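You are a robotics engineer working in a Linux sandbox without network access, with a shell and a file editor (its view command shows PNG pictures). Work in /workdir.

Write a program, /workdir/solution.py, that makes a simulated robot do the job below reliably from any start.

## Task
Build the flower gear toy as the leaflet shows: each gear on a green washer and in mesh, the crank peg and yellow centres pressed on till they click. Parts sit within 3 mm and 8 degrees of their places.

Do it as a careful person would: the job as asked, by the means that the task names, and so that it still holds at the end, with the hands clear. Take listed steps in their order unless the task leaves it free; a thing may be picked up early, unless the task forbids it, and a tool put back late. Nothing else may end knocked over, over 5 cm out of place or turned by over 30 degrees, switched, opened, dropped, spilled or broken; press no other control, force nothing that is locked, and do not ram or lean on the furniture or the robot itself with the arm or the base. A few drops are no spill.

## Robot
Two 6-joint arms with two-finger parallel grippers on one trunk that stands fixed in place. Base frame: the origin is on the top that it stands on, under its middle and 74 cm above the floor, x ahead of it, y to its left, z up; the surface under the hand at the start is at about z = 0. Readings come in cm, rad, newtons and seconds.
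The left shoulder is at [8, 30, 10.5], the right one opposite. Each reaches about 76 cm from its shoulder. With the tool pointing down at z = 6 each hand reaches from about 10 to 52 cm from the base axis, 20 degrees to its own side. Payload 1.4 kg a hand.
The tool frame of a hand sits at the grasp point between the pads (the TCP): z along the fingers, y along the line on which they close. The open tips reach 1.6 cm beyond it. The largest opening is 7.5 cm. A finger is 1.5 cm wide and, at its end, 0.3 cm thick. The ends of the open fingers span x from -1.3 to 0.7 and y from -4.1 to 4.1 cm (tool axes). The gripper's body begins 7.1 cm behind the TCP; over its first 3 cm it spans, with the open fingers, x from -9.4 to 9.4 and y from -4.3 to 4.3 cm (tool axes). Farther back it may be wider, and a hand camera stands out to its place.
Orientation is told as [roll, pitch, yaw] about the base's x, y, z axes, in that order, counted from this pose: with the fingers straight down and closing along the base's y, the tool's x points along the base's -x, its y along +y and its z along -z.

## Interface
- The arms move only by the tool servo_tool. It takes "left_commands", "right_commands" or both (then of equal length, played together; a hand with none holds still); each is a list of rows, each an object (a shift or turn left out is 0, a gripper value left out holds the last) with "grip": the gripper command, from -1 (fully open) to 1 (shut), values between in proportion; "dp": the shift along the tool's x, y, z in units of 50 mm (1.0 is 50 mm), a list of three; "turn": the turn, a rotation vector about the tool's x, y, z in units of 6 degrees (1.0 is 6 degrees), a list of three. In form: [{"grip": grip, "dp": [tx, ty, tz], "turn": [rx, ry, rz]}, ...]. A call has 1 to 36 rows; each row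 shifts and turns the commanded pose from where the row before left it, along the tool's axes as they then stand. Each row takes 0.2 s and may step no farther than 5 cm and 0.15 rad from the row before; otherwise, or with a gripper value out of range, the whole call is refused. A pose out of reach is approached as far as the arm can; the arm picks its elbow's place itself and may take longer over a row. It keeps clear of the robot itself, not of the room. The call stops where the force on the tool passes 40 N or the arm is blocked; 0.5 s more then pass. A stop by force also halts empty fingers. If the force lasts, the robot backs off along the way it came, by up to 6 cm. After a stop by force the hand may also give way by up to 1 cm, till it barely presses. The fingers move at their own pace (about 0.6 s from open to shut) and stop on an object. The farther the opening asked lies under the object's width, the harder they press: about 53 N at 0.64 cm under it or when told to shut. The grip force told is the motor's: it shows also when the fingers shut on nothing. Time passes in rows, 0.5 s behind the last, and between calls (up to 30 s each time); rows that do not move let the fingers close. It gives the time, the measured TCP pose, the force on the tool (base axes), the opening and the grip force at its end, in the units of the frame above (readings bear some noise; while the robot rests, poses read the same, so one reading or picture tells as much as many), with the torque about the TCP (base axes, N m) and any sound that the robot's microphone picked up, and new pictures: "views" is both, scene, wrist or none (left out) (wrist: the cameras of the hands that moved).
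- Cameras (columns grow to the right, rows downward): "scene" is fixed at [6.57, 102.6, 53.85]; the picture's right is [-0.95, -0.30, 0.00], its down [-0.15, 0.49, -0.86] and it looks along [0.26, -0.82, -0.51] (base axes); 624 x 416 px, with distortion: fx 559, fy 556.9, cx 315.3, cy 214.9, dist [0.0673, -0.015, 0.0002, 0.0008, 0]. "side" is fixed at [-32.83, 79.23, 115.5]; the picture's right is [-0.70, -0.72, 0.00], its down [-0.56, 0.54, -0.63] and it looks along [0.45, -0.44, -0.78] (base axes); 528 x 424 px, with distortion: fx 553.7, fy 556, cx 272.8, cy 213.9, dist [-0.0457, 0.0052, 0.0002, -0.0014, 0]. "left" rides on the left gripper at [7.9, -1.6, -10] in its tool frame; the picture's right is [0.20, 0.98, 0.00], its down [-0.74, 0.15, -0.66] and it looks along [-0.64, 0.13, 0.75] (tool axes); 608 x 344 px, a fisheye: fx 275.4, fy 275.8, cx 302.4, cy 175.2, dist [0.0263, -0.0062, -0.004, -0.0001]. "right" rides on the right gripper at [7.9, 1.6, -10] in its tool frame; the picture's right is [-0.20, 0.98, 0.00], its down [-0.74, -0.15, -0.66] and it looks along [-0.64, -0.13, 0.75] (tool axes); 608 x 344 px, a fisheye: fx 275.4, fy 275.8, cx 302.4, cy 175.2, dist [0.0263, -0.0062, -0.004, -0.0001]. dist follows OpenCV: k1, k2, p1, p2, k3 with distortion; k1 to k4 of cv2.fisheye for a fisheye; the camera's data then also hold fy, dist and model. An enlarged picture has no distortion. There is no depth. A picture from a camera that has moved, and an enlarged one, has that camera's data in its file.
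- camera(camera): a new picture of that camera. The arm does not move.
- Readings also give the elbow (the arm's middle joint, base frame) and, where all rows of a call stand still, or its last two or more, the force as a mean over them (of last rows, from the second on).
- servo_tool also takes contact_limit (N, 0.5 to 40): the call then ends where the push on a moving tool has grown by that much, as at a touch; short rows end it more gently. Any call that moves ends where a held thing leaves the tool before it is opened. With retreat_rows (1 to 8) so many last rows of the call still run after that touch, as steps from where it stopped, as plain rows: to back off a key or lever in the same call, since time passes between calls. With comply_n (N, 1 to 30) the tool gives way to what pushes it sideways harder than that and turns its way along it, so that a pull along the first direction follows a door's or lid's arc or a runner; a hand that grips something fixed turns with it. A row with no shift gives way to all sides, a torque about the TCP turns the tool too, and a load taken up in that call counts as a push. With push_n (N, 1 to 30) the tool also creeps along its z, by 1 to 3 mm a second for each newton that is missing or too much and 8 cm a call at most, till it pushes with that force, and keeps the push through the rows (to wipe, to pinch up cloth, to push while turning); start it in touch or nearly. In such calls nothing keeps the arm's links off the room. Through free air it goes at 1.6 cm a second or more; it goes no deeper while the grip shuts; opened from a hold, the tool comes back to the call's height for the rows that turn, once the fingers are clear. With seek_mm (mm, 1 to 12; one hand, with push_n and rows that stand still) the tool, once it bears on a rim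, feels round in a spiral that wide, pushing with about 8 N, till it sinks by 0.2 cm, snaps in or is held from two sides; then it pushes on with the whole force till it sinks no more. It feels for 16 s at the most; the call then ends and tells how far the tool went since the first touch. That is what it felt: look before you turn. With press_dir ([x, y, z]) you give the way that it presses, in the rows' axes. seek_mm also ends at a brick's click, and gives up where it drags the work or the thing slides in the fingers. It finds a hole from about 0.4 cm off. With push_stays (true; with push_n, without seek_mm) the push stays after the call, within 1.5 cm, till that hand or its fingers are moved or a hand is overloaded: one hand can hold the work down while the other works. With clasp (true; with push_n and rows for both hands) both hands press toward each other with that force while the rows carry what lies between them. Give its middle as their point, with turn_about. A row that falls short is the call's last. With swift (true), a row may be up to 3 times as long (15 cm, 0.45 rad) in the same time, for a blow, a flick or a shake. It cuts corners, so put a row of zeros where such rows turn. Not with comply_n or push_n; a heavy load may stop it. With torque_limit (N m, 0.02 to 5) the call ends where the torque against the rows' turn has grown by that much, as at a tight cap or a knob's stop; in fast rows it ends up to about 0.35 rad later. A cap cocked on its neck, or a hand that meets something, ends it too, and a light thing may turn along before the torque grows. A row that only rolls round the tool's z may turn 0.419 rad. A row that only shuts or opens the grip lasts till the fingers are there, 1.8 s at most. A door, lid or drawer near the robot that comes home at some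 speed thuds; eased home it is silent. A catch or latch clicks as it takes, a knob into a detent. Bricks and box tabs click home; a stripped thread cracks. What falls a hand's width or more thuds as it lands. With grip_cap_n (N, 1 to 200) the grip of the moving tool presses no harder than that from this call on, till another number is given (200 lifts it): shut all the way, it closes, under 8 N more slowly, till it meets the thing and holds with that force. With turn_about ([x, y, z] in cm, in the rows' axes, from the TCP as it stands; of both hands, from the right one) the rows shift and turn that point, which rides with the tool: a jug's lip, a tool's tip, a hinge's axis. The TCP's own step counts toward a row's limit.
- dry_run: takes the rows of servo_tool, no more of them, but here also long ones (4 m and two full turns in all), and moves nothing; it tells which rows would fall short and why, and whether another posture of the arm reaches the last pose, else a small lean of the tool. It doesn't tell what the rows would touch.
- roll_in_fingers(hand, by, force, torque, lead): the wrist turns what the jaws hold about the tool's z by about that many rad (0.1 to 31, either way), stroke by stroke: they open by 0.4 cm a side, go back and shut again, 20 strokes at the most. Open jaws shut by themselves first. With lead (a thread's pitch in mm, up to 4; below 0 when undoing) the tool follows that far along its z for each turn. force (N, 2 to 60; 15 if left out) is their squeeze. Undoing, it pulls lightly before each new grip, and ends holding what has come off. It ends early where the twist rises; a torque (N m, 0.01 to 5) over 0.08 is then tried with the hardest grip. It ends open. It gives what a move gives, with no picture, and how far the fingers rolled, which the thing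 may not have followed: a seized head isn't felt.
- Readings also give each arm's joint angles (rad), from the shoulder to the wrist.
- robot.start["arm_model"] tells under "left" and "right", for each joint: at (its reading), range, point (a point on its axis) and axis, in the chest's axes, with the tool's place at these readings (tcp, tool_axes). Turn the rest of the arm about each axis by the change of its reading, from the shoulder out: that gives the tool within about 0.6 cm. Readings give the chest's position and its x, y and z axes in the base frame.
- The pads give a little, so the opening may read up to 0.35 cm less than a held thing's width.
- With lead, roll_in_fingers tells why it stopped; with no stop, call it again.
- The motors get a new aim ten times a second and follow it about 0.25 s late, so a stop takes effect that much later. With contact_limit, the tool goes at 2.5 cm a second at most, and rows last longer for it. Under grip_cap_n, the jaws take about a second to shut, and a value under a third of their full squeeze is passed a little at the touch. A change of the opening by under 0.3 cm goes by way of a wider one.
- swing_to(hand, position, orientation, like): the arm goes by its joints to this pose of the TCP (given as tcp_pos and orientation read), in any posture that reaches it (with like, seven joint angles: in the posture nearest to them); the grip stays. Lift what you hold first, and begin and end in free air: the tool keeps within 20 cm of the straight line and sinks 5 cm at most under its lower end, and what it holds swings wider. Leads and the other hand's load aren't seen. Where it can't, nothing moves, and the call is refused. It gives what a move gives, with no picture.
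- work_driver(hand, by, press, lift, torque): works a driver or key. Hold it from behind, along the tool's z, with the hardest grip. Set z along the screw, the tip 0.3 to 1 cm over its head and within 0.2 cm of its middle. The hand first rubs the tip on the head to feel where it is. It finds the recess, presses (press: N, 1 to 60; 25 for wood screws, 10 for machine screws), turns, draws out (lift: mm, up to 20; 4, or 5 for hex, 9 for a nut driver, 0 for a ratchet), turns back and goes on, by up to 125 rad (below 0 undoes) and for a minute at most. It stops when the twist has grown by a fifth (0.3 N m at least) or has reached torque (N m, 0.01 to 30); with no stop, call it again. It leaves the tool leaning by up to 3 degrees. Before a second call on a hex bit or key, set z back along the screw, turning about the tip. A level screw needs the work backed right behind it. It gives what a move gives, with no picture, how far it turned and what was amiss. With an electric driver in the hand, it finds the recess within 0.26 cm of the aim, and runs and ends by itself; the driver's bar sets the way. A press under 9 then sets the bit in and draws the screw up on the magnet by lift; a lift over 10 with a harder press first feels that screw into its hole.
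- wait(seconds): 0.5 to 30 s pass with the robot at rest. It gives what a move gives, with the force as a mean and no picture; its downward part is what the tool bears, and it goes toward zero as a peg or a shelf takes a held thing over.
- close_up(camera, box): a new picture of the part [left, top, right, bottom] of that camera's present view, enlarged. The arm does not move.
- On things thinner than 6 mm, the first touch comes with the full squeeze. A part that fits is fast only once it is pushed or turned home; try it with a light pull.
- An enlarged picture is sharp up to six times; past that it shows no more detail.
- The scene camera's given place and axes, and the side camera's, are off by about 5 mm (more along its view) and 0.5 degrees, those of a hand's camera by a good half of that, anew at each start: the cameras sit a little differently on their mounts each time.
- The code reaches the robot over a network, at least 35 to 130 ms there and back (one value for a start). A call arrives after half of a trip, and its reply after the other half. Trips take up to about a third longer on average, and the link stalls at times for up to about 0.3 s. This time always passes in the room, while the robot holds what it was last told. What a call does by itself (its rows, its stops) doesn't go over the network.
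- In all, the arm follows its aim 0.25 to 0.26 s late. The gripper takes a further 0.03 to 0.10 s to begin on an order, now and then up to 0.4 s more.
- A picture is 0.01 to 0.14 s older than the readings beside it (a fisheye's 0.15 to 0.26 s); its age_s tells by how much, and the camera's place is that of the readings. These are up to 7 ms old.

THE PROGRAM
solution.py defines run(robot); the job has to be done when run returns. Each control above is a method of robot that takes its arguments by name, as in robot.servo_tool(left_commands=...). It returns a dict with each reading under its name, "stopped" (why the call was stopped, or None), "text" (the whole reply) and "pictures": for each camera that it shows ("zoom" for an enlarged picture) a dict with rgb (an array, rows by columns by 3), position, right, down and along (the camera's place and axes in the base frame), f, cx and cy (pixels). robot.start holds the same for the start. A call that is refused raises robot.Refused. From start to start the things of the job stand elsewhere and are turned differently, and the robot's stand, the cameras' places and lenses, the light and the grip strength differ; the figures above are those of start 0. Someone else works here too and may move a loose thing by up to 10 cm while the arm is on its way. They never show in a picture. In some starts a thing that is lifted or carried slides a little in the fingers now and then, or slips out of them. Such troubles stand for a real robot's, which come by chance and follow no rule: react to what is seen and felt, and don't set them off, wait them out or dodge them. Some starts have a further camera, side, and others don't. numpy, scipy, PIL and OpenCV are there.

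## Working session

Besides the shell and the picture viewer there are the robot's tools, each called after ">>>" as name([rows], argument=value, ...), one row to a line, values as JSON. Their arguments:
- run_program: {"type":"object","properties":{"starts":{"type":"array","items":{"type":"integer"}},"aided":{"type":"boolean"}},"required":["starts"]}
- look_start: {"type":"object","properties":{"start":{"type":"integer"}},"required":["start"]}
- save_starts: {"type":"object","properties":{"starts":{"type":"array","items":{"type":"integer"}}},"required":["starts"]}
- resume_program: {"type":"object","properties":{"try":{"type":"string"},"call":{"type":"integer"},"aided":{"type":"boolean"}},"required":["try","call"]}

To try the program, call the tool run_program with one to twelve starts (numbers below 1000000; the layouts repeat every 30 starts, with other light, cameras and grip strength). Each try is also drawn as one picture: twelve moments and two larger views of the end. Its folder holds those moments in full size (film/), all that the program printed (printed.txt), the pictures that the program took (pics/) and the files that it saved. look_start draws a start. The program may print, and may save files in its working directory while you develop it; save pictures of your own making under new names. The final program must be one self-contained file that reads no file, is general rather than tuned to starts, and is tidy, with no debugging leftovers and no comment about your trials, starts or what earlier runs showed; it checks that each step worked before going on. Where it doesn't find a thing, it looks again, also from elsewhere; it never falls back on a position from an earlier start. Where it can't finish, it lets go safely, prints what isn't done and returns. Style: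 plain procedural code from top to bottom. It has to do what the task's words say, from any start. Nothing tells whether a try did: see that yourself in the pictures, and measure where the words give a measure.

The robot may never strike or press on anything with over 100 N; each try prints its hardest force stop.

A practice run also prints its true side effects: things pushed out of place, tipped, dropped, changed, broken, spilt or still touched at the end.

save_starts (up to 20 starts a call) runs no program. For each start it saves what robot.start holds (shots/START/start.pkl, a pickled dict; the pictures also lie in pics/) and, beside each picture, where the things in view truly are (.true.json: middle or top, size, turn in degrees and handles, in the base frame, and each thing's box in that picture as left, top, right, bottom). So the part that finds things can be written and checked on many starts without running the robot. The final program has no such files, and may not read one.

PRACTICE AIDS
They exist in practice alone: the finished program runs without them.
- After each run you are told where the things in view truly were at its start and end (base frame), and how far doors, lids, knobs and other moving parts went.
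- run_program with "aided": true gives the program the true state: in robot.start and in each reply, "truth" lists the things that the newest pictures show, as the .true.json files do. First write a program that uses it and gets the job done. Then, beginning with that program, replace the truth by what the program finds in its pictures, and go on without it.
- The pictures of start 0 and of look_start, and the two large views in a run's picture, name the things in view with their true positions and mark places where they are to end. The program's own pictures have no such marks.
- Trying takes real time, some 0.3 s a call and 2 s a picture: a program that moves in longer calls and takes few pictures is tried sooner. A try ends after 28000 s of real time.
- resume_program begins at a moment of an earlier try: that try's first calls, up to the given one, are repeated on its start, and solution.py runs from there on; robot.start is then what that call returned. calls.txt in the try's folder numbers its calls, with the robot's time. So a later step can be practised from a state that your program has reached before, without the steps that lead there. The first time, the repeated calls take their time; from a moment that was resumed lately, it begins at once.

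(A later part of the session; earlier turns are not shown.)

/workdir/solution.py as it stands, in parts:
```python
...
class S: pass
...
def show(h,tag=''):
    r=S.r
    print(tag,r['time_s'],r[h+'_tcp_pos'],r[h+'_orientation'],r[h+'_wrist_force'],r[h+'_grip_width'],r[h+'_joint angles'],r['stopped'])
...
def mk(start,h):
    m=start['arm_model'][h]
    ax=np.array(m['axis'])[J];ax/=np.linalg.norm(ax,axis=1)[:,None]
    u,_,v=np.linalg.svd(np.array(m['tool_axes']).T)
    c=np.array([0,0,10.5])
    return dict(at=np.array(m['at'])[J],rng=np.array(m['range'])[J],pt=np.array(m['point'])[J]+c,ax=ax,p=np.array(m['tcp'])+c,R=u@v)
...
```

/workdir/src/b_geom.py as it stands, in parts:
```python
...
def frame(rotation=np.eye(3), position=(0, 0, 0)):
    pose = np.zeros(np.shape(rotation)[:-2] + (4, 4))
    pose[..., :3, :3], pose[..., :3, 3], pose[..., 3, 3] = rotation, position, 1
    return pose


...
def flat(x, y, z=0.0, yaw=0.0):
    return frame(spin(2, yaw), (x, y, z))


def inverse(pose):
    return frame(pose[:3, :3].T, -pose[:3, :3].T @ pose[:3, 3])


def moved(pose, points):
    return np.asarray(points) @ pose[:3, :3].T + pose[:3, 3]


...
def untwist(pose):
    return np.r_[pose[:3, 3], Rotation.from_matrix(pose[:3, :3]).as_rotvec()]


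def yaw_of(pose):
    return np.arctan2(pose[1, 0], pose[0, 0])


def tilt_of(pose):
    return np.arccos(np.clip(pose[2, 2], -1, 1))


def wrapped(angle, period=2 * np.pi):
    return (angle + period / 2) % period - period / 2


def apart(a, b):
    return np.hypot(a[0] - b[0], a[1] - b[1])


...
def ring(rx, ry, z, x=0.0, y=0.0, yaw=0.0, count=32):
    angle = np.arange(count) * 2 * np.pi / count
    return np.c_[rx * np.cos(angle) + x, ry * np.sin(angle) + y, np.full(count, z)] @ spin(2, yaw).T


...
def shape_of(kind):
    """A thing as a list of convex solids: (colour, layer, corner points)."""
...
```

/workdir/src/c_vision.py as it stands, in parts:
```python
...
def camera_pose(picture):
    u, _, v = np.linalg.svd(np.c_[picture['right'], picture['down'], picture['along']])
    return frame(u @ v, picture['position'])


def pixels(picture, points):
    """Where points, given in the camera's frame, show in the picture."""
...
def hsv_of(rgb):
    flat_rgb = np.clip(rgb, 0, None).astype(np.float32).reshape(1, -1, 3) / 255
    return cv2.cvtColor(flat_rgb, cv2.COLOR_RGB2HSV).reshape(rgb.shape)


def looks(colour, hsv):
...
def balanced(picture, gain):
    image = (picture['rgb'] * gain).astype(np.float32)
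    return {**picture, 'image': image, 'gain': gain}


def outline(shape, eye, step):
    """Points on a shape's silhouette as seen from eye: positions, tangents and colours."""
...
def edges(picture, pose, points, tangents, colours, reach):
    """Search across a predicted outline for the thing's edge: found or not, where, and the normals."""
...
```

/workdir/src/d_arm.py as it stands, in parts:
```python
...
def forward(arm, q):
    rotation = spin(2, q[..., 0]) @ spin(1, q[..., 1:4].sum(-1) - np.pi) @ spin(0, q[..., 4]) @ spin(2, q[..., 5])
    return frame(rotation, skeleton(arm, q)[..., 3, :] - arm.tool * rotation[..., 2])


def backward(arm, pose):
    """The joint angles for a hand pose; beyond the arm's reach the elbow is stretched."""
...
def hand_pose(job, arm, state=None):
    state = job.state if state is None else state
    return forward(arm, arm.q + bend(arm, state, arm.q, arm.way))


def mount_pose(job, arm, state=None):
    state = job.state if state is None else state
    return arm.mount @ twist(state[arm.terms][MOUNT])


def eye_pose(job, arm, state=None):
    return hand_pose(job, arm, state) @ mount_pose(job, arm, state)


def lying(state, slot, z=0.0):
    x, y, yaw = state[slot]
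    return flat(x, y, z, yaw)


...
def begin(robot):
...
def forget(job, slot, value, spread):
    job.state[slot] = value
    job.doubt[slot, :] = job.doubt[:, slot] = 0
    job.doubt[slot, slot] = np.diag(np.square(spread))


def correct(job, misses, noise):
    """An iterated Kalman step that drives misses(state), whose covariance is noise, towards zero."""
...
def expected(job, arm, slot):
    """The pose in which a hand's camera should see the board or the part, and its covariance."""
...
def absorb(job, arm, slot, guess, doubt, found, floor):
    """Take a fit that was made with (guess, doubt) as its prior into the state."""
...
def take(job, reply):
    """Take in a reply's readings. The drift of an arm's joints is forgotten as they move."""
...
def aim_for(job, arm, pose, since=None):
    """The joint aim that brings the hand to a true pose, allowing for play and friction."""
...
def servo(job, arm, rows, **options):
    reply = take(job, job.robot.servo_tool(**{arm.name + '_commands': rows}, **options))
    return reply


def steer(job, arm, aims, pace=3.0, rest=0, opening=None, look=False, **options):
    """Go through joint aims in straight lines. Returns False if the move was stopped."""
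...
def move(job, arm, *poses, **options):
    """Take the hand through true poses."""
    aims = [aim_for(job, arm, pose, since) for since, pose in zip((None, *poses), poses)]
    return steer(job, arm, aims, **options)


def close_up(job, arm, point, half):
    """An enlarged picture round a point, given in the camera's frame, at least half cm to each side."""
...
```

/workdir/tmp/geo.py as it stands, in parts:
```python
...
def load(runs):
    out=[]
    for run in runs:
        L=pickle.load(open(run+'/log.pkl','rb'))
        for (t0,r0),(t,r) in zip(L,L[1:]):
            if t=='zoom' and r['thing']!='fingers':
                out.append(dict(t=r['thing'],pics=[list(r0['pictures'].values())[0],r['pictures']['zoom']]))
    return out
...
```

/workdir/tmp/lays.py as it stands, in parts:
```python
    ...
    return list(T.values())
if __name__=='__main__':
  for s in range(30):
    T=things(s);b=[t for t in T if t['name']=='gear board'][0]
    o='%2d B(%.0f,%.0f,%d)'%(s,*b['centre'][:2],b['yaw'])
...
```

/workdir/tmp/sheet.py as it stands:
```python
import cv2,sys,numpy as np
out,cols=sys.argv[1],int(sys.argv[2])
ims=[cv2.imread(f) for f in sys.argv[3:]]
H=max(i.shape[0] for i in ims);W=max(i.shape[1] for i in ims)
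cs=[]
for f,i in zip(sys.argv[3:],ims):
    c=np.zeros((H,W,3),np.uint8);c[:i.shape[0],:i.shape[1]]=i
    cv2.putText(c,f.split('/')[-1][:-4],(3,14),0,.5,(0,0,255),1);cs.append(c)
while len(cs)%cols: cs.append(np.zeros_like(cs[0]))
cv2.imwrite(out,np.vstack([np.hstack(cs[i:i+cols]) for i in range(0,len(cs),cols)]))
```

```bash
cd /workdir
cat > src/e_sight.py <<'EOF'
# ---------------------------------------------------------------- measuring with the hand cameras

def sight(job, arm, picture, kind, slot, least):
    """Fit the board or a part lying on the table, and learn from it if enough of its edge is found."""
    guess, doubt = expected(job, arm, slot)
    found = fit(picture, job.shapes[kind], guess, doubt * 2)
    trace('sight', kind, picture, found, guess)
    if found.length < least:
        return False
    floor = [0.01] * 3 + [0.0005] * 3 if kind == 'board' else [0.02, 0.02, 0.04, 0.015, 0.015, 0.005]
    absorb(job, arm, slot, guess, doubt * 2, found, floor)
    return True


def see_board(job, arm):
    job.doubt[BOARD, BOARD] += np.diag([0.02, 0.02, 0.001]) ** 2
    return sight(job, arm, arm.picture, 'board', BOARD, 18)


def see_fingertips(job, arm):
    """Learn how the camera sits on the hand from where the two fingertips show."""
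    corners = np.array([[TIP_CORNER[0], side * (arm.opening / 2 + TIP_CORNER[1]), TIP_CORNER[2]] for side in (1, -1)])
    picture = close_up(job, arm, moved(inverse(mount_pose(job, arm)), corners.mean(0)), arm.opening / 2 + 1.5)

    def tips(state):
        return pixels(picture, moved(inverse(mount_pose(job, arm, state)), corners))

    dark = looks('dark', hsv_of(cv2.GaussianBlur(picture['image'], (0, 0), 0.8))).astype(np.uint8)
    dark = cv2.morphologyEx(dark, cv2.MORPH_OPEN, np.ones((3, 3)))
    span = int(picture['f'] / 14)
    spots = []
    for x, y in tips(job.state).astype(int):
        left, top = max(x - span, 0), max(y - span, 0)
        window = dark[top:y + 2 * span, left:x + span]
        labels = cv2.connectedComponents(window)[1]
        if not labels[-1].any():
            return False
        rows, columns = np.nonzero(labels == np.bincount(labels[-1][labels[-1] > 0]).argmax())
        if rows.min() == 0 or (rows < rows.min() + span / 4).sum() > span ** 2 / 10:
            return False
        spots.append([left + columns[rows < rows.min() + span / 11].mean(), top + rows.min()])
    trace('tips', picture, np.array(spots), tips(job.state))
    correct(job, lambda state: (tips(state) - spots).ravel(), np.eye(4) * (span * 0.025) ** 2)
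    return True


EOF
cat > tmp/dbg.py <<'EOF'
import pickle, os
np.set_printoptions(precision=2, suppress=True, linewidth=200)
TRACE = []
DRAW = [True]
def trace(tag, *a):
    n = len(TRACE)
    if tag == 'sight':
        kind, picture, found, guess = a
        d = untwist(inverse(guess) @ found.pose)
        print('  #%d sight %s len %.1f share %.2f noise %.2f d' % (n, kind, found.length, found.share, getattr(found, 'noise', 0)), d[:3] * 10, np.degrees(d[3:]))
        TRACE.append((tag, kind, {k: v for k, v in picture.items() if k != 'image'}, found.pose, guess, found.length, found.share))
    elif tag == 'tips':
        picture, spots, pred = a
        print('  #%d tips' % n, (spots - pred).ravel())
        TRACE.append((tag, {k: v for k, v in picture.items() if k != 'image'}, spots, pred))
    else:
        print('  ', tag, *a)
def dump():
    pickle.dump(TRACE, open('trace.pkl', 'wb'))
def say(job, arm, tag):
    r = job.reply; h = arm.name
    extra = {k: v for k, v in r.items() if not k.startswith(('left', 'right', 'chest')) and k not in ('truth', 'pictures', 'text', 'time_s', 'stopped')}
    print(tag, r['time_s'], 'w', r[h + '_grip_width'], 'F', r.get(h + '_mean force', r[h + '_wrist_force']), r['stopped'] or '', extra or '')
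EOF
cat > tmp/x1.py <<'EOF'
GRIP_Z = {WASHER: 0.15, CENTRE: 0.2, PEG: 1.9, **dict.fromkeys(GEARS, DISC + 0.15)}
WIDTH = {WASHER: 3.2, CENTRE: 2.0, PEG: 1.4, **dict.fromkeys(GEARS, 2.0)}
def hand_at(p, yaw):
    return flat(*p, yaw) @ frame(position=-TIP_MIDDLE)
def heading(arm, p): return np.arctan2(p[1] - arm.base[1], p[0] - arm.base[0])
def sync(job, arm, pose):
    aim = aim_for(job, arm, pose); M = forward(arm, aim)
    take(job, job.robot.swing_to(hand=arm.name, position=M[:3, 3].tolist(), orientation=Rotation.from_matrix(M[:3, :3]).as_euler('xyz').tolist()))
    arm.aim = aim
def up(job, arm, z=9):
    M = hand_pose(job, arm); M[2, 3] = max(M[2, 3], z + 1.6); return M
def calibrate(job, arm):
    B = lying(job.state, BOARD); c = B[:3, 3]; az = heading(arm, c)
    for k, (dy, z, op) in enumerate(((0, 11, 7), (-1, 9, 3), (1, 8, 7))):
        f = np.array([np.cos(az + dy), np.sin(az + dy), 0])
        move(job, arm, hand_at(c - f * 3 + [0, 0, z], az + dy), opening=op, look=True, rest=1)
        see_board(job, arm)
        if k < 2: print('tips ok', see_fingertips(job, arm))
    print('state', job.state[:3], 'off', np.degrees(job.state[arm.terms][OFFSET]), 'mount', job.state[arm.terms][MOUNT])
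def phase(picture, pose, kind):
    n = FOLDS[kind]; a = np.arange(240) * np.pi / 120; r = RADIUS[kind] - (0.2 if kind == WASHER else 0.35)
    u = pixels(picture, moved(pose, ring(r, r, 0.45, count=240))).astype(np.float32)
    m = looks(kind, hsv_of(cv2.remap(picture['image'], u[None], None, cv2.INTER_LINEAR)[0]))
    return np.angle((m * np.exp(1j * n * a)).sum()) / n
def blob(job, arm, kind, p):
    pic = arm.picture; E = eye_pose(job, arm); g = np.arange(-5, 5, .1)
    P = np.stack([*np.meshgrid(p[0] + g, p[1] + g), np.full((100, 100), HEIGHT[kind] / 2)], -1)
    m = looks(kind, hsv_of(cv2.remap(pic['image'], pixels(pic, moved(inverse(E), P)).astype(np.float32), None, cv2.INTER_LINEAR)))
    k, lab, st, ce = cv2.connectedComponentsWithStats(m.astype(np.uint8))
    c = [(np.hypot(*(ce[i] - 50)), i) for i in range(1, k) if st[i, 4] > 100]
    return np.array(p[:2]) + ce[min(c)[1]] * .1 - 5
def measure(job, arm, kind):
    guess, _ = expected(job, arm, PART)
    pic = close_up(job, arm, moved(guess, [0, 0, HEIGHT[kind] / 2]), max(RADIUS[kind], HEIGHT[kind] / 3) + 1)
    if FOLDS[kind] and job.doubt[5, 5] > .005:
        job.state[5] += phase(pic, guess, kind); job.doubt[5, 5] = .003
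    return sight(job, arm, pic, kind, PART, 3)
def in_hand(job, arm, guess, doubt):
    kind = arm.held
    pic = close_up(job, arm, moved(guess, [0, 0, HEIGHT[kind] / 2]), max(RADIUS[kind], HEIGHT[kind] / 3) + .6)
    found = fit(pic, job.shapes[kind], guess, doubt); trace('sight', kind, pic, found, guess)
    arm.grip = found.pose
    G = mount_pose(job, arm) @ found.pose
    print('   in hand', G[:3, 3], np.degrees(untwist(G)[3:]), 'sd mm', np.sqrt(np.diag(found.doubt))[:3] * 10)
def pick(job, arm, kind, p, dyaw=0):
    yaw = heading(arm, p) + dyaw; f = np.array([np.cos(yaw), np.sin(yaw), 0]); p = np.r_[p[:2], 0]
    move(job, arm, up(job, arm), hand_at(p - f * 2 + [0, 0, 9], yaw), hand_at(p - f * 2 + [0, 0, HEIGHT[kind] + 2.5], yaw), opening=7.5, look=True)
    p[:2] = blob(job, arm, kind, p)
    forget(job, PART, [*p[:2], 0], [.3, .3, .3]); measure(job, arm, kind)
    if kind == WASHER: yaw += wrapped(job.state[5] + np.pi / 2 - yaw, np.pi / 5)
    at = lambda dz: hand_at([*job.state[3:5], GRIP_Z[kind] + dz], yaw)
    move(job, arm, at(HEIGHT[kind] - GRIP_Z[kind] + 1), at(.5), opening=WIDTH[kind] + 2.2, pace=1, look=True)
    measure(job, arm, kind)
    move(job, arm, at(0), pace=.5, rest=1)
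    print('   grasp err mm', untwist(inverse(at(0)) @ hand_pose(job, arm))[:3] * 10)
    steer(job, arm, [], opening=0, rest=5); say(job, arm, 'closed')
    guess, doubt = expected(job, arm, PART); arm.held = kind
    G = mount_pose(job, arm) @ guess; print('   grasp', G[:3, 3], np.degrees(untwist(G)[3:]))
    G[1, 3] = 0; guess = inverse(mount_pose(job, arm)) @ G
    move(job, arm, at(3), pace=1, look=True); say(job, arm, 'lifted')
    in_hand(job, arm, guess, np.diag([.15, .15, .1, .03, .03, .1]) ** 2)
def held_in_board(job, arm):
    return inverse(lying(job.state, BOARD)) @ eye_pose(job, arm) @ arm.grip
def hand_for(job, arm, spot, yaw):
    G = mount_pose(job, arm) @ arm.grip
    return flat(*moved(lying(job.state, BOARD), spot), yaw + yaw_of(G)) @ inverse(G)
def report(job, arm, tag, xy):
    H = held_in_board(job, arm); say(job, arm, '%s err mm %s z %.2f tilt %.1f' % (tag, (H[:2, 3] - xy) * 10, H[2, 3], np.degrees(tilt_of(H))))
    return apart(H[:2, 3], xy)
def align(job, arm, xy, top, yaw):
    move(job, arm, up(job, arm), hand_for(job, arm, [*xy, 9], yaw), hand_for(job, arm, [*xy, top + .5], yaw), look=True)
    see_board(job, arm); in_hand(job, arm, arm.grip, np.diag([.1, .1, .1, .03, .03, .05]) ** 2); report(job, arm, 'over', xy)
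    for i in range(3):
        move(job, arm, hand_for(job, arm, [*xy, top + .2], yaw), look=True); see_board(job, arm)
        if report(job, arm, 'align', xy) < .06: break
def check(job, arm, xy, tag):
    steer(job, arm, [], look=True); see_board(job, arm); report(job, arm, tag, xy)
    in_hand(job, arm, arm.grip, np.diag([.1, .1, .1, .03, .03, .05]) ** 2); report(job, arm, tag + '+', xy)
def release(job, arm):
    kind = arm.held
    steer(job, arm, [], opening=WIDTH[kind] + 1.2, rest=4); arm.held = None; say(job, arm, 'opened')
    move(job, arm, up(job, arm, 7), pace=1.5); sync(job, arm, up(job, arm, 9)); steer(job, arm, [], look=True, opening=7.5, rest=2); see_board(job, arm)
    print('   truth', [(t['name'], moved(inverse(lying(job.state, BOARD)), t['centre']), t['tilt']) for t in job.reply['truth'] if t['centre'][2] > 2.2])
def place(job, arm, i):
    kind = arm.held; xy = AXLES[i]; yaw = heading(arm, moved(lying(job.state, BOARD), [*xy, 0]))
    align(job, arm, xy, AXLE_TOP, yaw)
    end = BOARD_TOP + {WASHER: 0, CENTRE: 2.8}.get(kind, .9)
    move(job, arm, hand_for(job, arm, [*xy, AXLE_SHOULDER - .3], yaw), pace=.3, rest=2); report(job, arm, 'down1', xy)
    check(job, arm, xy, 'look1')
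    if kind != CENTRE and held_in_board(job, arm)[2, 3] < AXLE_SHOULDER - .1:
        move(job, arm, hand_for(job, arm, [*xy, end + .1], yaw), pace=.5, rest=2); report(job, arm, 'down2', xy)
    else:
        servo(job, arm, [{'dp': [0, 0, 0]}] * 5, push_n=15, seek_mm=4); report(job, arm, 'seek', xy); print(job.reply['text'][:300])
        arm.aim = arm.q.copy()
    check(job, arm, xy, 'look2')
    release(job, arm)
def run(robot):
    job = begin(robot); T = robot.start['truth']; b = [t for t in T if t['name'] == 'gear board'][0]
    forget(job, BOARD, [*b['centre'][:2], np.radians(b['yaw'])], [.1, .1, .01])
    L, R = job.arms
    try:
        sync(job, L, hand_at([30, 30, 11], 0)); calibrate(job, L)
        pick(job, L, WASHER, [17, 11]); place(job, L, 0)
        pick(job, L, WASHER, [45, 12]); place(job, L, 1)
        pick(job, L, 'red', [22, 41]); place(job, L, 0)
        pick(job, L, CENTRE, [16, -2]); place(job, L, 0)
    finally:
        dump()
EOF
cat > tmp/mk.sh <<'EOF'
#!/bin/bash
# usage: mk.sh experiment.py
cd /workdir; cat src/[a-e]_*.py tmp/dbg.py "$@" > solution.py; python3 -m py_compile solution.py
EOF
chmod +x tmp/mk.sh; tmp/mk.sh tmp/x1.py
python3 - <<'EOF'
import pickle,types,numpy as np,solution as S
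for s in (0,9):
    st=pickle.load(open(f'shots/{s}/start.pkl','rb'))
    job=S.begin(types.SimpleNamespace(start=st))
    for a in job.arms:
        M=S.forward(a,a.q);print(a.links,a.tool,a.low,a.high,M[:3,3],st[a.name+'_tcp_pos'],S.Rotation.from_matrix(M[:3,:3]).as_euler('xyz')*100,st[a.name+'_orientation'],(S.backward(a,M)-a.q)*1e3,a.mount[:3,3])
EOF
python3 tmp/sheet.py tmp/a.png 2 shots/9/pics/*.png
```

```text
[10.51+2.j   26.4 +0.j   24.49-6.j    7.4 +4.39j] 16.624092999999995 [-3.02 -1.54  0.03 -1.54 -1.54 -2.06] [2.58 2.06 3.05 1.54 1.54 2.06] [39.68 29.47 11.6 ] [39.68, 29.42, 11.56] [-1.17  1.05  0.3 ] [-0.012, 0.012, 0.001] [ 0.  0.  0.  0.  0. -0.] [-8.06 -1.64 10.04]
[10.51+2.j   26.4 +0.j   24.5 -6.01j  7.4 +4.4j ] 16.635847 [-2.58 -1.54  0.03 -1.54 -1.54 -2.06] [3.02 2.06 3.05 1.54 1.54 2.06] [ 39.82 -29.5   12.11] [39.81, -29.45, 12.08] [ 1.36  1.96 -0.3 ] [0.014, 0.021, -0.004] [-0.  0. -0.  0. -0.  0.] [-7.86  1.62 10.02]
[10.49+2.j  26.4 +0.j  24.5 -6.j   7.4 +4.4j] 16.632246000000002 [-3.02 -1.54  0.03 -1.54 -1.54 -2.06] [2.58 2.06 3.05 1.54 1.54 2.06] [39.79 29.52 12.53] [39.76, 29.48, 12.51] [-1.07  0.95  0.3 ] [-0.01, 0.01, 0.004] [-0. -0.  0. -0.  0.  0.] [-7.71 -1.57 10.08]
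[10.49+2.j   26.41+0.j   24.49-5.99j  7.39+4.39j] 16.634351000000002 [-2.58 -1.54  0.03 -1.54 -1.54 -2.06] [3.02 2.06 3.05 1.54 1.54 2.06] [ 39.48 -29.52  12.56] [39.45, -29.51, 12.59] [ 1.04  3.25 -0.3 ] [0.01, 0.033, -0.005] [ 0. -0.  0. -0.  0. -0.] [-7.87  1.66 10.  ]
```

View /workdir/tmp/a.png

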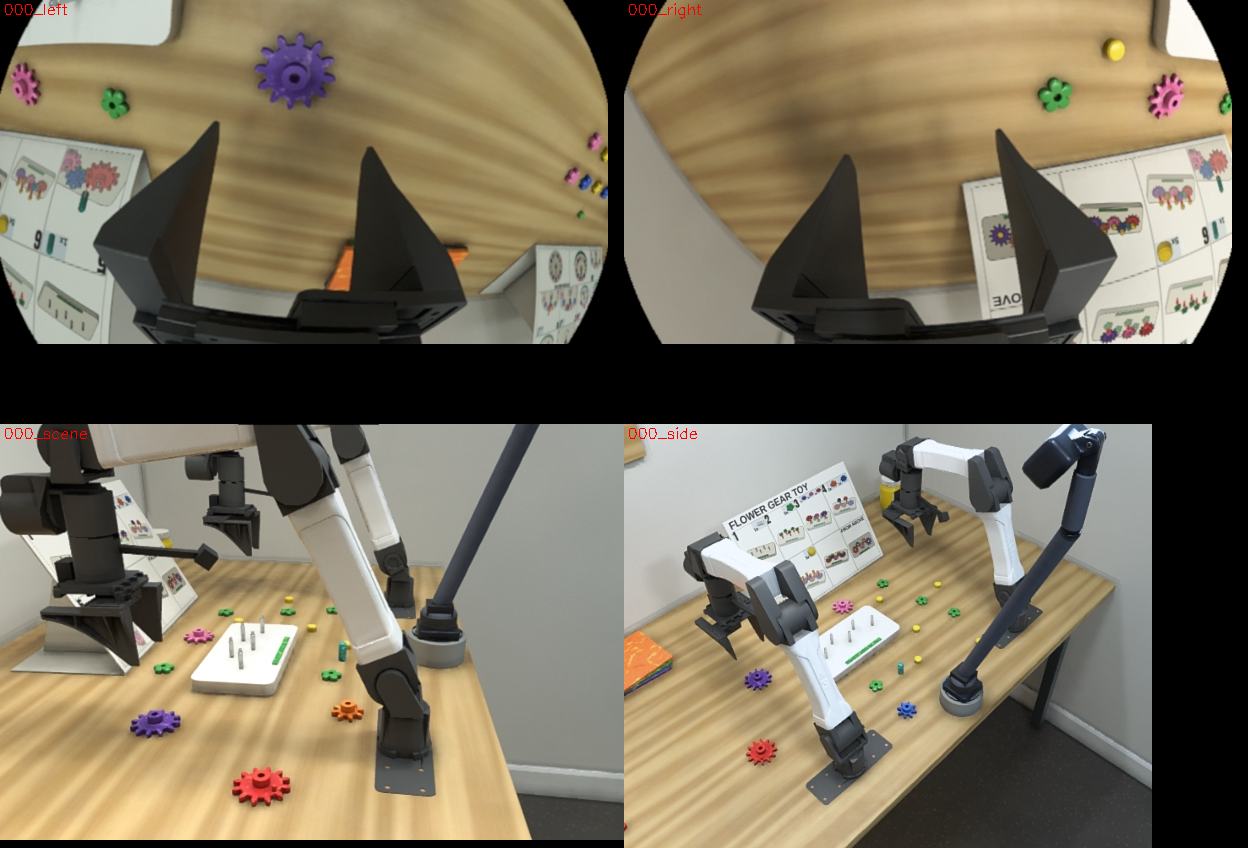

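>>> run_program(starts=[9], aided=true)

```text
start 9: the program crashed; ended at 63 s after 30 calls; force stops 0; side effects: none; picture: runs/011_start9/film.png
truly, at the start (base frame, cm): gear board middle [32.0, 6.0, 2.9], turned -90.0 degrees; leaf washer middle [17.3, 10.9, 0.5], turned 120.0 degrees; petal gear middle [22.3, 41.2, 1.0], turned 146.0 degrees; leaf washer middle [29.9, -19.8, 0.5], turned 112.0 degrees; petal gear middle [7.0, 11.1, 1.0], turned -15.0 degrees; leaf washer middle [43.0, -17.6, 0.5], turned 119.0 degrees; petal gear middle [44.1, -2.9, 1.0], turned 96.0 degrees; leaf washer middle [45.4, 11.7, 0.5], turned 138.0 degrees; petal gear middle [13.8, 22.7, 1.0], turned 151.0 degrees; leaf washer middle [20.2, -22.2, 0.5], turned 121.0 degrees; petal gear middle [39.7, 29.2, 1.0], turned -26.0 degrees; flower centre middle [15.7, -2.3, 0.6], turned 35.0 degrees; flower centre middle [23.4, -10.3, 0.6], turned 24.0 degrees; flower centre middle [38.7, -11.9, 0.6], turned -23.0 degrees; flower centre middle [31.0, -28.0, 0.6], turned -70.0 degrees; crank peg middle [16.1, 3.5, 1.7], turned -6.0 degrees
truly, at the end (base frame, cm): gear board middle [32.0, 6.0, 2.9], turned -90.0 degrees; leaf washer middle [28.0, 17.0, 2.8], turned -68.0 degrees; petal gear middle [22.3, 41.2, 1.0], turned 146.0 degrees; leaf washer middle [29.9, -19.8, 0.5], turned 112.0 degrees; petal gear middle [7.0, 11.1, 1.0], turned -15.0 degrees; leaf washer middle [43.0, -17.6, 0.5], turned 119.0 degrees; petal gear middle [44.1, -2.9, 1.0], turned 96.0 degrees; leaf washer middle [47.4, 19.4, 0.5], turned 134.0 degrees; petal gear middle [13.8, 22.7, 1.0], turned 151.0 degrees; leaf washer middle [20.2, -22.2, 0.5], turned 121.0 degrees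; petal gear middle [39.7, 29.2, 1.0], turned -26.0 degrees; flower centre middle [15.7, -2.3, 0.6], turned 35.0 degrees; flower centre middle [23.4, -10.3, 0.6], turned 24.0 degrees; flower centre middle [38.7, -11.9, 0.6], turned -23.0 degrees; flower centre middle [31.0, -28.0, 0.6], turned -70.0 degrees; crank peg middle [16.1, 3.5, 1.7], turned -6.0 degrees
8 -0.39  0.03] [-0.05  0.08  0.03]
align err mm [-1.31 -1.46] z 5.74 tilt 0.5 30.7 w 2.41 F [-0.09, -0.73, -0.95]  
  #12 sight board len 94.5 share 0.81 noise 0.20 d [ 0.01 -0.3   0.12] [-0.02  0.   -0.01]
align err mm [-1.29 -1.38] z 5.75 tilt 0.5 32.2 w 2.41 F [0.41, -0.49, -0.81]  
down1 err mm [-2.04 -2.75] z 5.69 tilt 0.8 35.1 w 2.41 F [2.0, -2.49, 11.16]  
  #13 sight board len 94.0 share 0.81 noise 0.20 d [-1.89 -4.06 -0.42] [-0.67  0.43 -0.05]
look1 err mm [-0.54  0.52] z 5.67 tilt 0.2 36.1 w 2.41 F [2.09, -2.26, 10.72]  
  #14 sight green len 0.0 share 0.00 noise 0.00 d [0. 0. 0.] [0. 0. 0.]
   in hand [-0.17  0.01 -1.75] [-1.4  -0.37 53.8 ] sd mm [1. 1. 1.]
look1+ err mm [-0.54  0.52] z 5.67 tilt 0.2 36.1 w 2.41 F [2.09, -2.26, 10.72]  
seek err mm [4.11 1.17] z 5.67 tilt 0.8 53.4 w 2.41 F [-0.45, -0.06, 9.83]  {'the left tool went since the first touch': [0.05, 0.0, 0.0]}
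time_s: 53.4
left_tcp_pos: [31.8, 13.82, 7.26]
left_orientation: [-0.003, 0.013, -0.595]
left_wrist_force: [-0.3, 0.3, 9.6]
left_mean force: [-0.45, -0.06, 9.83]
left_torque: [0.0, 0.06, 0.04]
left_grip_width: 2.41
left_finger_force: 56.9
left_joint angles: [0.564, 0.319, 0.0, 1.663, 1.171, 1.567, -
  #15 sight board len 97.5 share 0.83 noise 0.27 d [ 5.6  -0.23  1.51] [-0.05 -0.89 -0.12]
look2 err mm [-0.45  0.87] z 5.64 tilt 0.7 54.4 w 2.41 F [0.53, -0.31, 9.93]  
  #16 sight green len 0.0 share 0.00 noise 0.00 d [0. 0. 0.] [0. 0. 0.]
   in hand [-0.17  0.01 -1.74] [-1.14  0.05 53.82] sd mm [1. 1. 1.]
look2+ err mm [-0.45  0.87] z 5.64 tilt 0.7 54.4 w 2.41 F [0.53, -0.31, 9.93]  
opened 57.0 w 4.43 F [0.49, -0.08, 0.22]  
  #17 sight board len 93.9 share 0.82 noise 0.20 d [-0.75 -3.31 -0.65] [-0.48  0.2  -0.14]
   truth [('gear board', array([-0.3, -0. ,  2.9]), 0), ('leaf washer', array([-11.39,  -3.75,   2.8 ]), 180)]
Traceback (most recent call last):
  File "solution.py", line 692, in run
    pick(job, L, WASHER, [45, 12]); place(job, L, 1)
    ~~~~^^^^^^^^^^^^^^^^^^^^^^^^^^
  File "solution.py", line 636, in pick
    p[:2] = blob(job, arm, kind, p)
            ~~~~^^^^^^^^^^^^^^^^^^^
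  File "solution.py", line 619, in blob
    return np.array(p[:2]) + ce[min(c)[1]] * .1 - 5
                                ~~~^^^
ValueError: min() iterable argument is empty
```

```bash
cd /workdir; head -40 runs/011_start9/printed.txt; cat > tmp/tr.py <<'EOF'
import sys,pickle,glob,cv2,numpy as np
sys.path.insert(0,'/workdir')
ns={};exec(''.join(open(f).read() for f in sorted(glob.glob('/workdir/src/[a-e]_*.py'))).replace('trace(','(lambda *a:0)('),ns);globals().update(ns)
def drawn(t,n):
    if t[0]=='tips':
        im=t[1]['rgb'][:,:,::-1].copy()
        for u in t[2]: cv2.circle(im,tuple(np.round(u).astype(int)),3,(0,255,255),1)
    else:
        _,kind,pic,pose=t[:4];im=pic['rgb'][:,:,::-1].copy();sh=shape_of(kind) if kind!='stud' else stud_shape()
        P,D,C=outline(sh,inverse(pose)[:3,3],4*np.linalg.norm(pose[:3,3])/pic['f'])
        ok,e,_=edges(balanced(pic,pic['gain']),pose,P,D,C,3)
        for u,o in zip(pixels(pic,moved(pose,P)),ok): cv2.circle(im,tuple(np.round(u).astype(int)),1 if im.shape[0]>400 else 0,(0,255,255) if o else (255,0,0),-1)
    cv2.putText(im,'#%d'%n,(5,20),0,.7,(0,0,255),2);return im
if __name__=='__main__':
    T=pickle.load(open(glob.glob('/workdir/runs/%s*/trace.pkl'%sys.argv[1])[0],'rb'))
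    ims=[drawn(T[int(n)],int(n)) for n in sys.argv[2:]]
    rows=[]
    for i in range(0,len(ims),3):
        r=ims[i:i+3];H=max(x.shape[0] for x in r);c=np.zeros((H,608*3,3),np.uint8)
        for k,x in enumerate(r): c[:x.shape[0],608*k:608*k+x.shape[1]]=x[:,:608]
        rows.append(c)
    im=np.vstack(rows)[:,:608*min(3,len(ims))];cv2.imwrite('/workdir/tmp/a.png',cv2.resize(im,None,fx=.75,fy=.75,interpolation=cv2.INTER_AREA) if len(ims)>3 else im)
EOF
python3 tmp/tr.py 011 1 3 5 6 7 9 8 12 14
```

```text
  #0 sight board len 93.7 share 0.83 noise 0.20 d [ 6.79 -3.69  3.25] [-0.32 -0.88 -0.85]
  #1 tips [-22.12   5.94 -33.33   7.92]
tips ok True
  #2 sight board len 1.1 share 0.01 noise 1.45 d [0.4  0.44 0.32] [ 0.09 -0.09  0.  ]
  #3 tips [ 0.71 -1.95  1.79 -1.08]
tips ok True
  #4 sight board len 57.6 share 0.50 noise 0.20 d [-1.66  9.4  -0.45] [ 0.82 -0.1   0.01]
state [32.03  6.02 -1.57] off [-0.84  0.06 -0.12  0.83  0.64  1.87] mount [ 0.57 -0.19  0.27  0.   -0.    0.  ]
  #5 sight green len 2.5 share 0.20 noise 0.54 d [ 1.73  2.06 -1.26] [0.23 0.07 8.31]
  #6 sight green len 2.4 share 0.19 noise 0.40 d [ 2.03  2.79 -0.94] [0.25 0.08 7.92]
   grasp err mm [-0.27  6.87  0.73]
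closed 22.3 w 2.41 F [1.01, 1.18, 4.39]  
   grasp [-0.15 -0.77 -1.78] [-0.79 -0.14 53.94]
lifted 24.2 w 2.41 F [-0.16, -0.11, -1.63]  
  #7 sight green len 0.0 share 0.00 noise 0.00 d [0. 0. 0.] [0. 0. 0.]
   in hand [-0.15 -0.   -1.78] [-0.79 -0.14 53.94] sd mm [1.5 1.5 1. ]
  #8 sight board len 99.0 share 0.85 noise 0.20 d [ 5.41 -5.74 -1.52] [-0.16  0.03 -0.78]
  #9 sight green len 0.0 share 0.00 noise 0.00 d [0. 0. 0.] [0. 0. 0.]
   in hand [-0.17  0.   -1.74] [-1.32 -0.06 53.77] sd mm [1. 1. 1.]
over err mm [-3.06  5.84] z 6.12 tilt 0.8 27.5 w 2.41 F [-0.09, 0.21, 0.75]  
  #10 sight board len 94.9 share 0.81 noise 0.20 d [-0.87 -1.41  0.19] [-0.08  0.11  0.1 ]
align err mm [-0.77 -1.14] z 5.74 tilt 0.4 29.3 w 2.41 F [0.6, 0.57, 0.7]  
  #11 sight board len 96.9 share 0.83 noise 0.20 d [-0.68 -0.39  0.03] [-0.05  0.08  0.03]
align err mm [-1.31 -1.46] z 5.74 tilt 0.5 30.7 w 2.41 F [-0.09, -0.73, -0.95]  
  #12 sight board len 94.5 share 0.81 noise 0.20 d [ 0.01 -0.3   0.12] [-0.02  0.   -0.01]
align err mm [-1.29 -1.38] z 5.75 tilt 0.5 32.2 w 2.41 F [0.41, -0.49, -0.81]  
down1 err mm [-2.04 -2.75] z 5.69 tilt 0.8 35.1 w 2.41 F [2.0, -2.49, 11.16]  
  #13 sight board len 94.0 share 0.81 noise 0.20 d [-1.89 -4.06 -0.42] [-0.67  0.43 -0.05]
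look1 err mm [-0.54  0.52] z 5.67 tilt 0.2 36.1 w 2.41 F [2.09, -2.26, 10.72]  
  #14 sight green len 0.0 share 0.00 noise 0.00 d [0. 0. 0.] [0. 0. 0.]
   in hand [-0.17  0.01 -1.75] [-1.4  -0.37 53.8 ] sd mm [1. 1. 1.]
look1+ err mm [-0.54  0.52] z 5.67 tilt 0.2 36.1 w 2.41 F [2.09, -2.26, 10.72]  
seek err mm [4.11 1.17] z 5.67 tilt 0.8 53.4 w 2.41 F [-0.45, -0.06, 9.83]  {'the left tool went since the first touch': [0.05, 0.0, 0.0]}
time_s: 53.4
left_tcp_pos: [31.8, 13.82, 7.26]
left_orientation: [-0.003, 0.013, -0.595]
left_wrist_force: [-0.3, 0.3, 9.6]
left_mean force: [-0.45, -0.06, 9.83]
left_torque: [0.0, 0.06, 0.04]
left_grip_width: 2.41Traceback (most recent call last):
  File "/workdir/tmp/tr.py", line 3, in <module>
    ns={};exec(''.join(open(f).read() for f in sorted(glob.glob('/workdir/src/[a-e]_*.py'))).replace('trace(','(lambda *a:0)('),ns);globals().update(ns)
          ~~~~^^^^^^^^^^^^^^^^^^^^^^^^^^^^^^^^^^^^^^^^^^^^^^^^^^^^^^^^^^^^^^^^^^^^^^^^^^^^^^^^^^^^^^^^^^^^^^^^^^^^^^^^^^^^^^^^^^^^^
  File "<string>", line 274
    reach = 2.5 * np.sqrt(np.(lambda *a:0)(doubt[:3, :3]) + size ** 2 * np.(lambda *a:0)(doubt[3:, 3:]) / 2)
                             ^
SyntaxError: invalid syntax
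```

View /workdir/tmp/a.png

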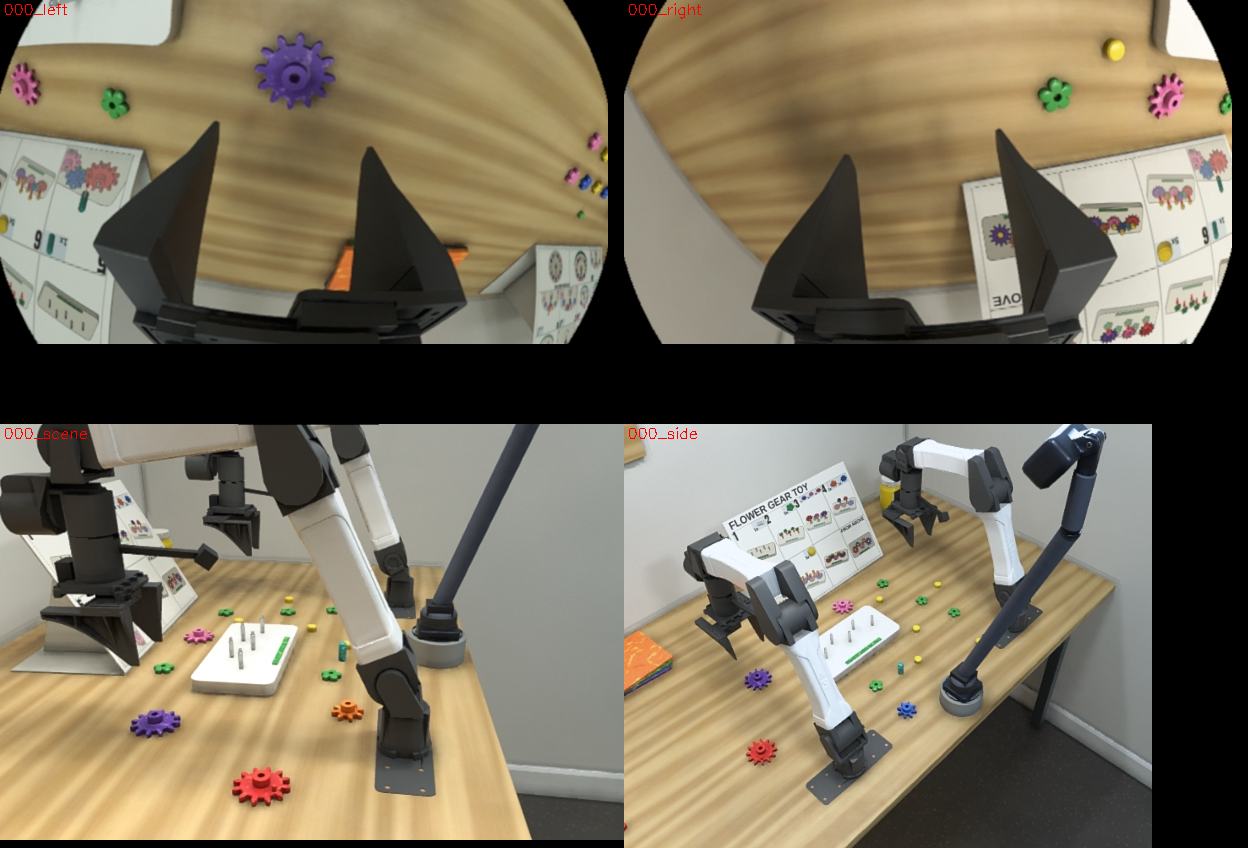

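```bash
cd /workdir; sed -i "s/\.replace('trace(','(lambda \*a:0)(')//; s/^ns={};/ns={'trace':lambda *a:0};/" tmp/tr.py; python3 tmp/tr.py 011 1 3 5 6 7 9 2 12 4
```

```text
(no output)
```

View /workdir/tmp/a.png

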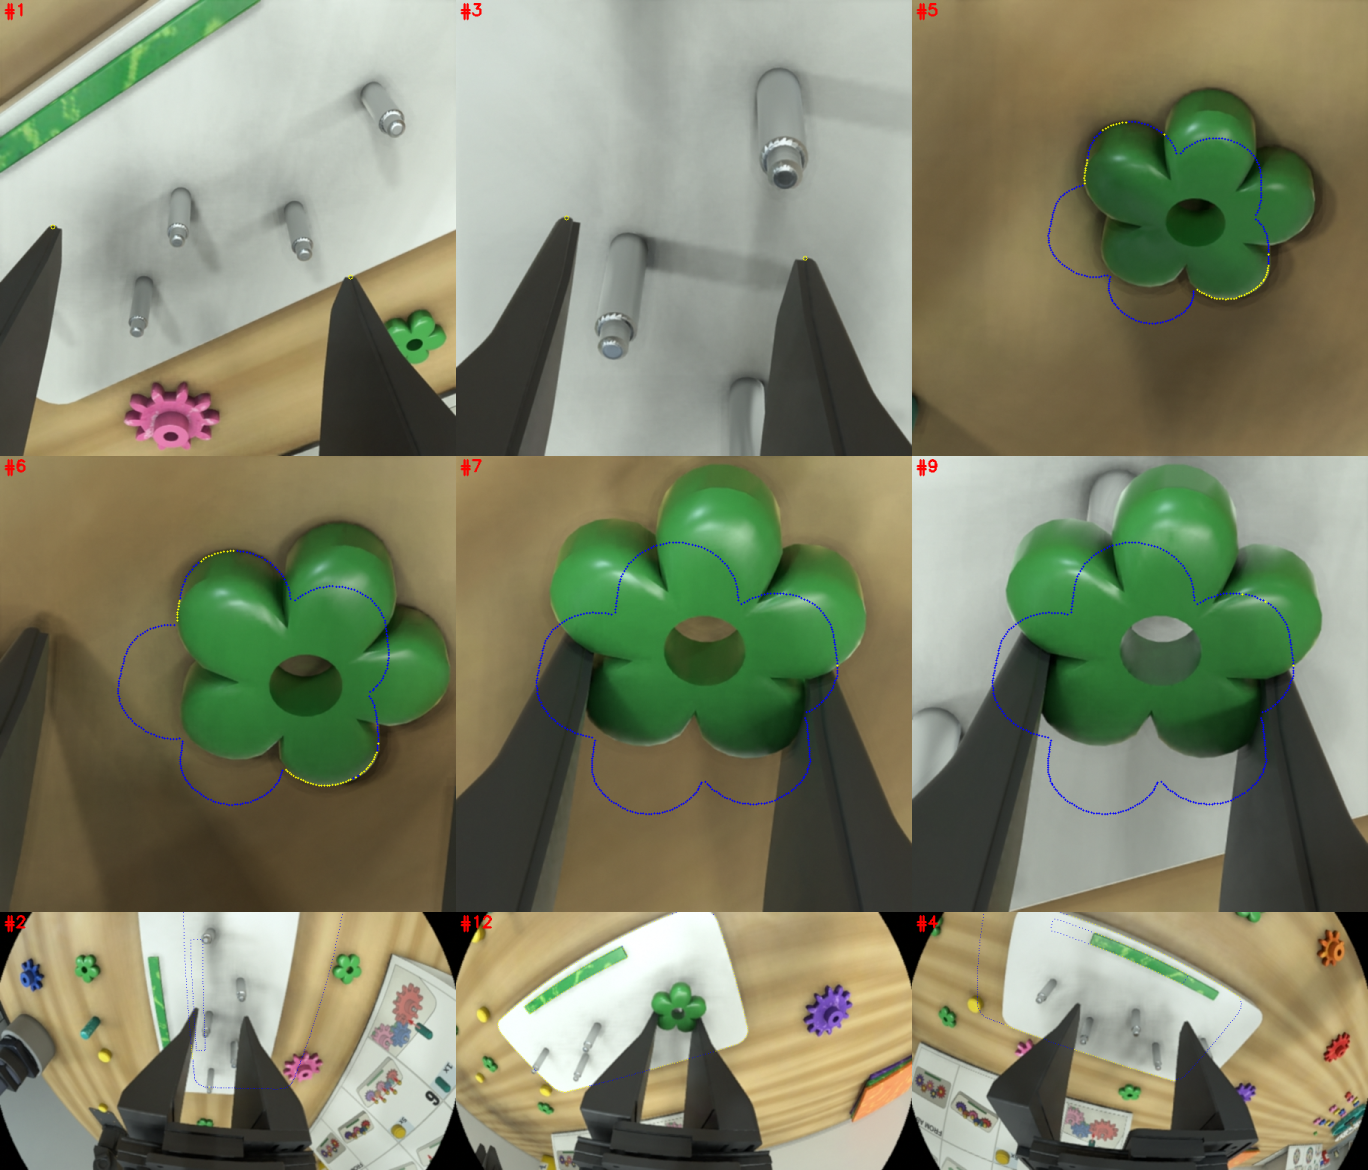

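```bash
cd /workdir; cat runs/011_start9/calls.txt | head -12; python3 - <<'EOF'
import sys;sys.path.insert(0,'tmp')
from tr import *
np.set_printoptions(precision=2,suppress=True)
T=pickle.load(open('runs/011_start9/trace.pkl','rb'))
B=flat(32,6,0,-np.pi/2)
for n in (0,2,4,8,12):
    t=T[n];pic=t[2];C=camera_pose(pic)
    print(n,pic['age_s'],'read',C[:3,3],'guess',(B@inverse(t[4]))[:3,3],'found',(B@inverse(t[3]))[:3,3],np.degrees(untwist(inverse(C)@B@inverse(t[4]))[3:]),np.degrees(untwist(inverse(C)@B@inverse(t[3]))[3:]))
EOF
```

```text
1 1.1 s swing_to
2 4.0 s servo_tool
3 4.5 s close_up
4 7.4 s servo_tool
5 7.7 s close_up
6 12.0 s servo_tool
7 16.1 s servo_tool
8 16.3 s close_up
9 18.8 s servo_tool
10 19.0 s close_up
11 20.5 s servo_tool
12 22.3 s servo_tool
0 0.178 read [23.14 12.14 22.64] guess [23.22 12.08 22.66] found [23.37 12.28 22.39] [ 0.11  0.04 -0.22] [ 0.29  1.29 -0.25]
2 0.194 read [32.96 16.98 19.8 ] guess [29.19 15.45 19.72] found [29.17 15.46 19.71] [ 0.91  0.87 -0.55] [ 1.    0.81 -0.61]
4 0.181 read [22.26  1.38 19.19] guess [22.99  5.51 18.79] found [22.32  5.32 18.97] [-0.42  0.95  0.1 ] [0.27 1.27 0.39]
8 0.206 read [24.78 17.06 17.67] guess [24.54 16.85 17.46] found [24.91 17.31 17.59] [0.36 0.67 0.34] [ 0.21  1.21 -0.23]
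12 0.177 read [24.3  17.03 17.61] guess [24.45 17.17 17.39] found [24.47 17.17 17.38] [ 0.34  1.06 -0.14] [ 0.32  1.07 -0.14]
```

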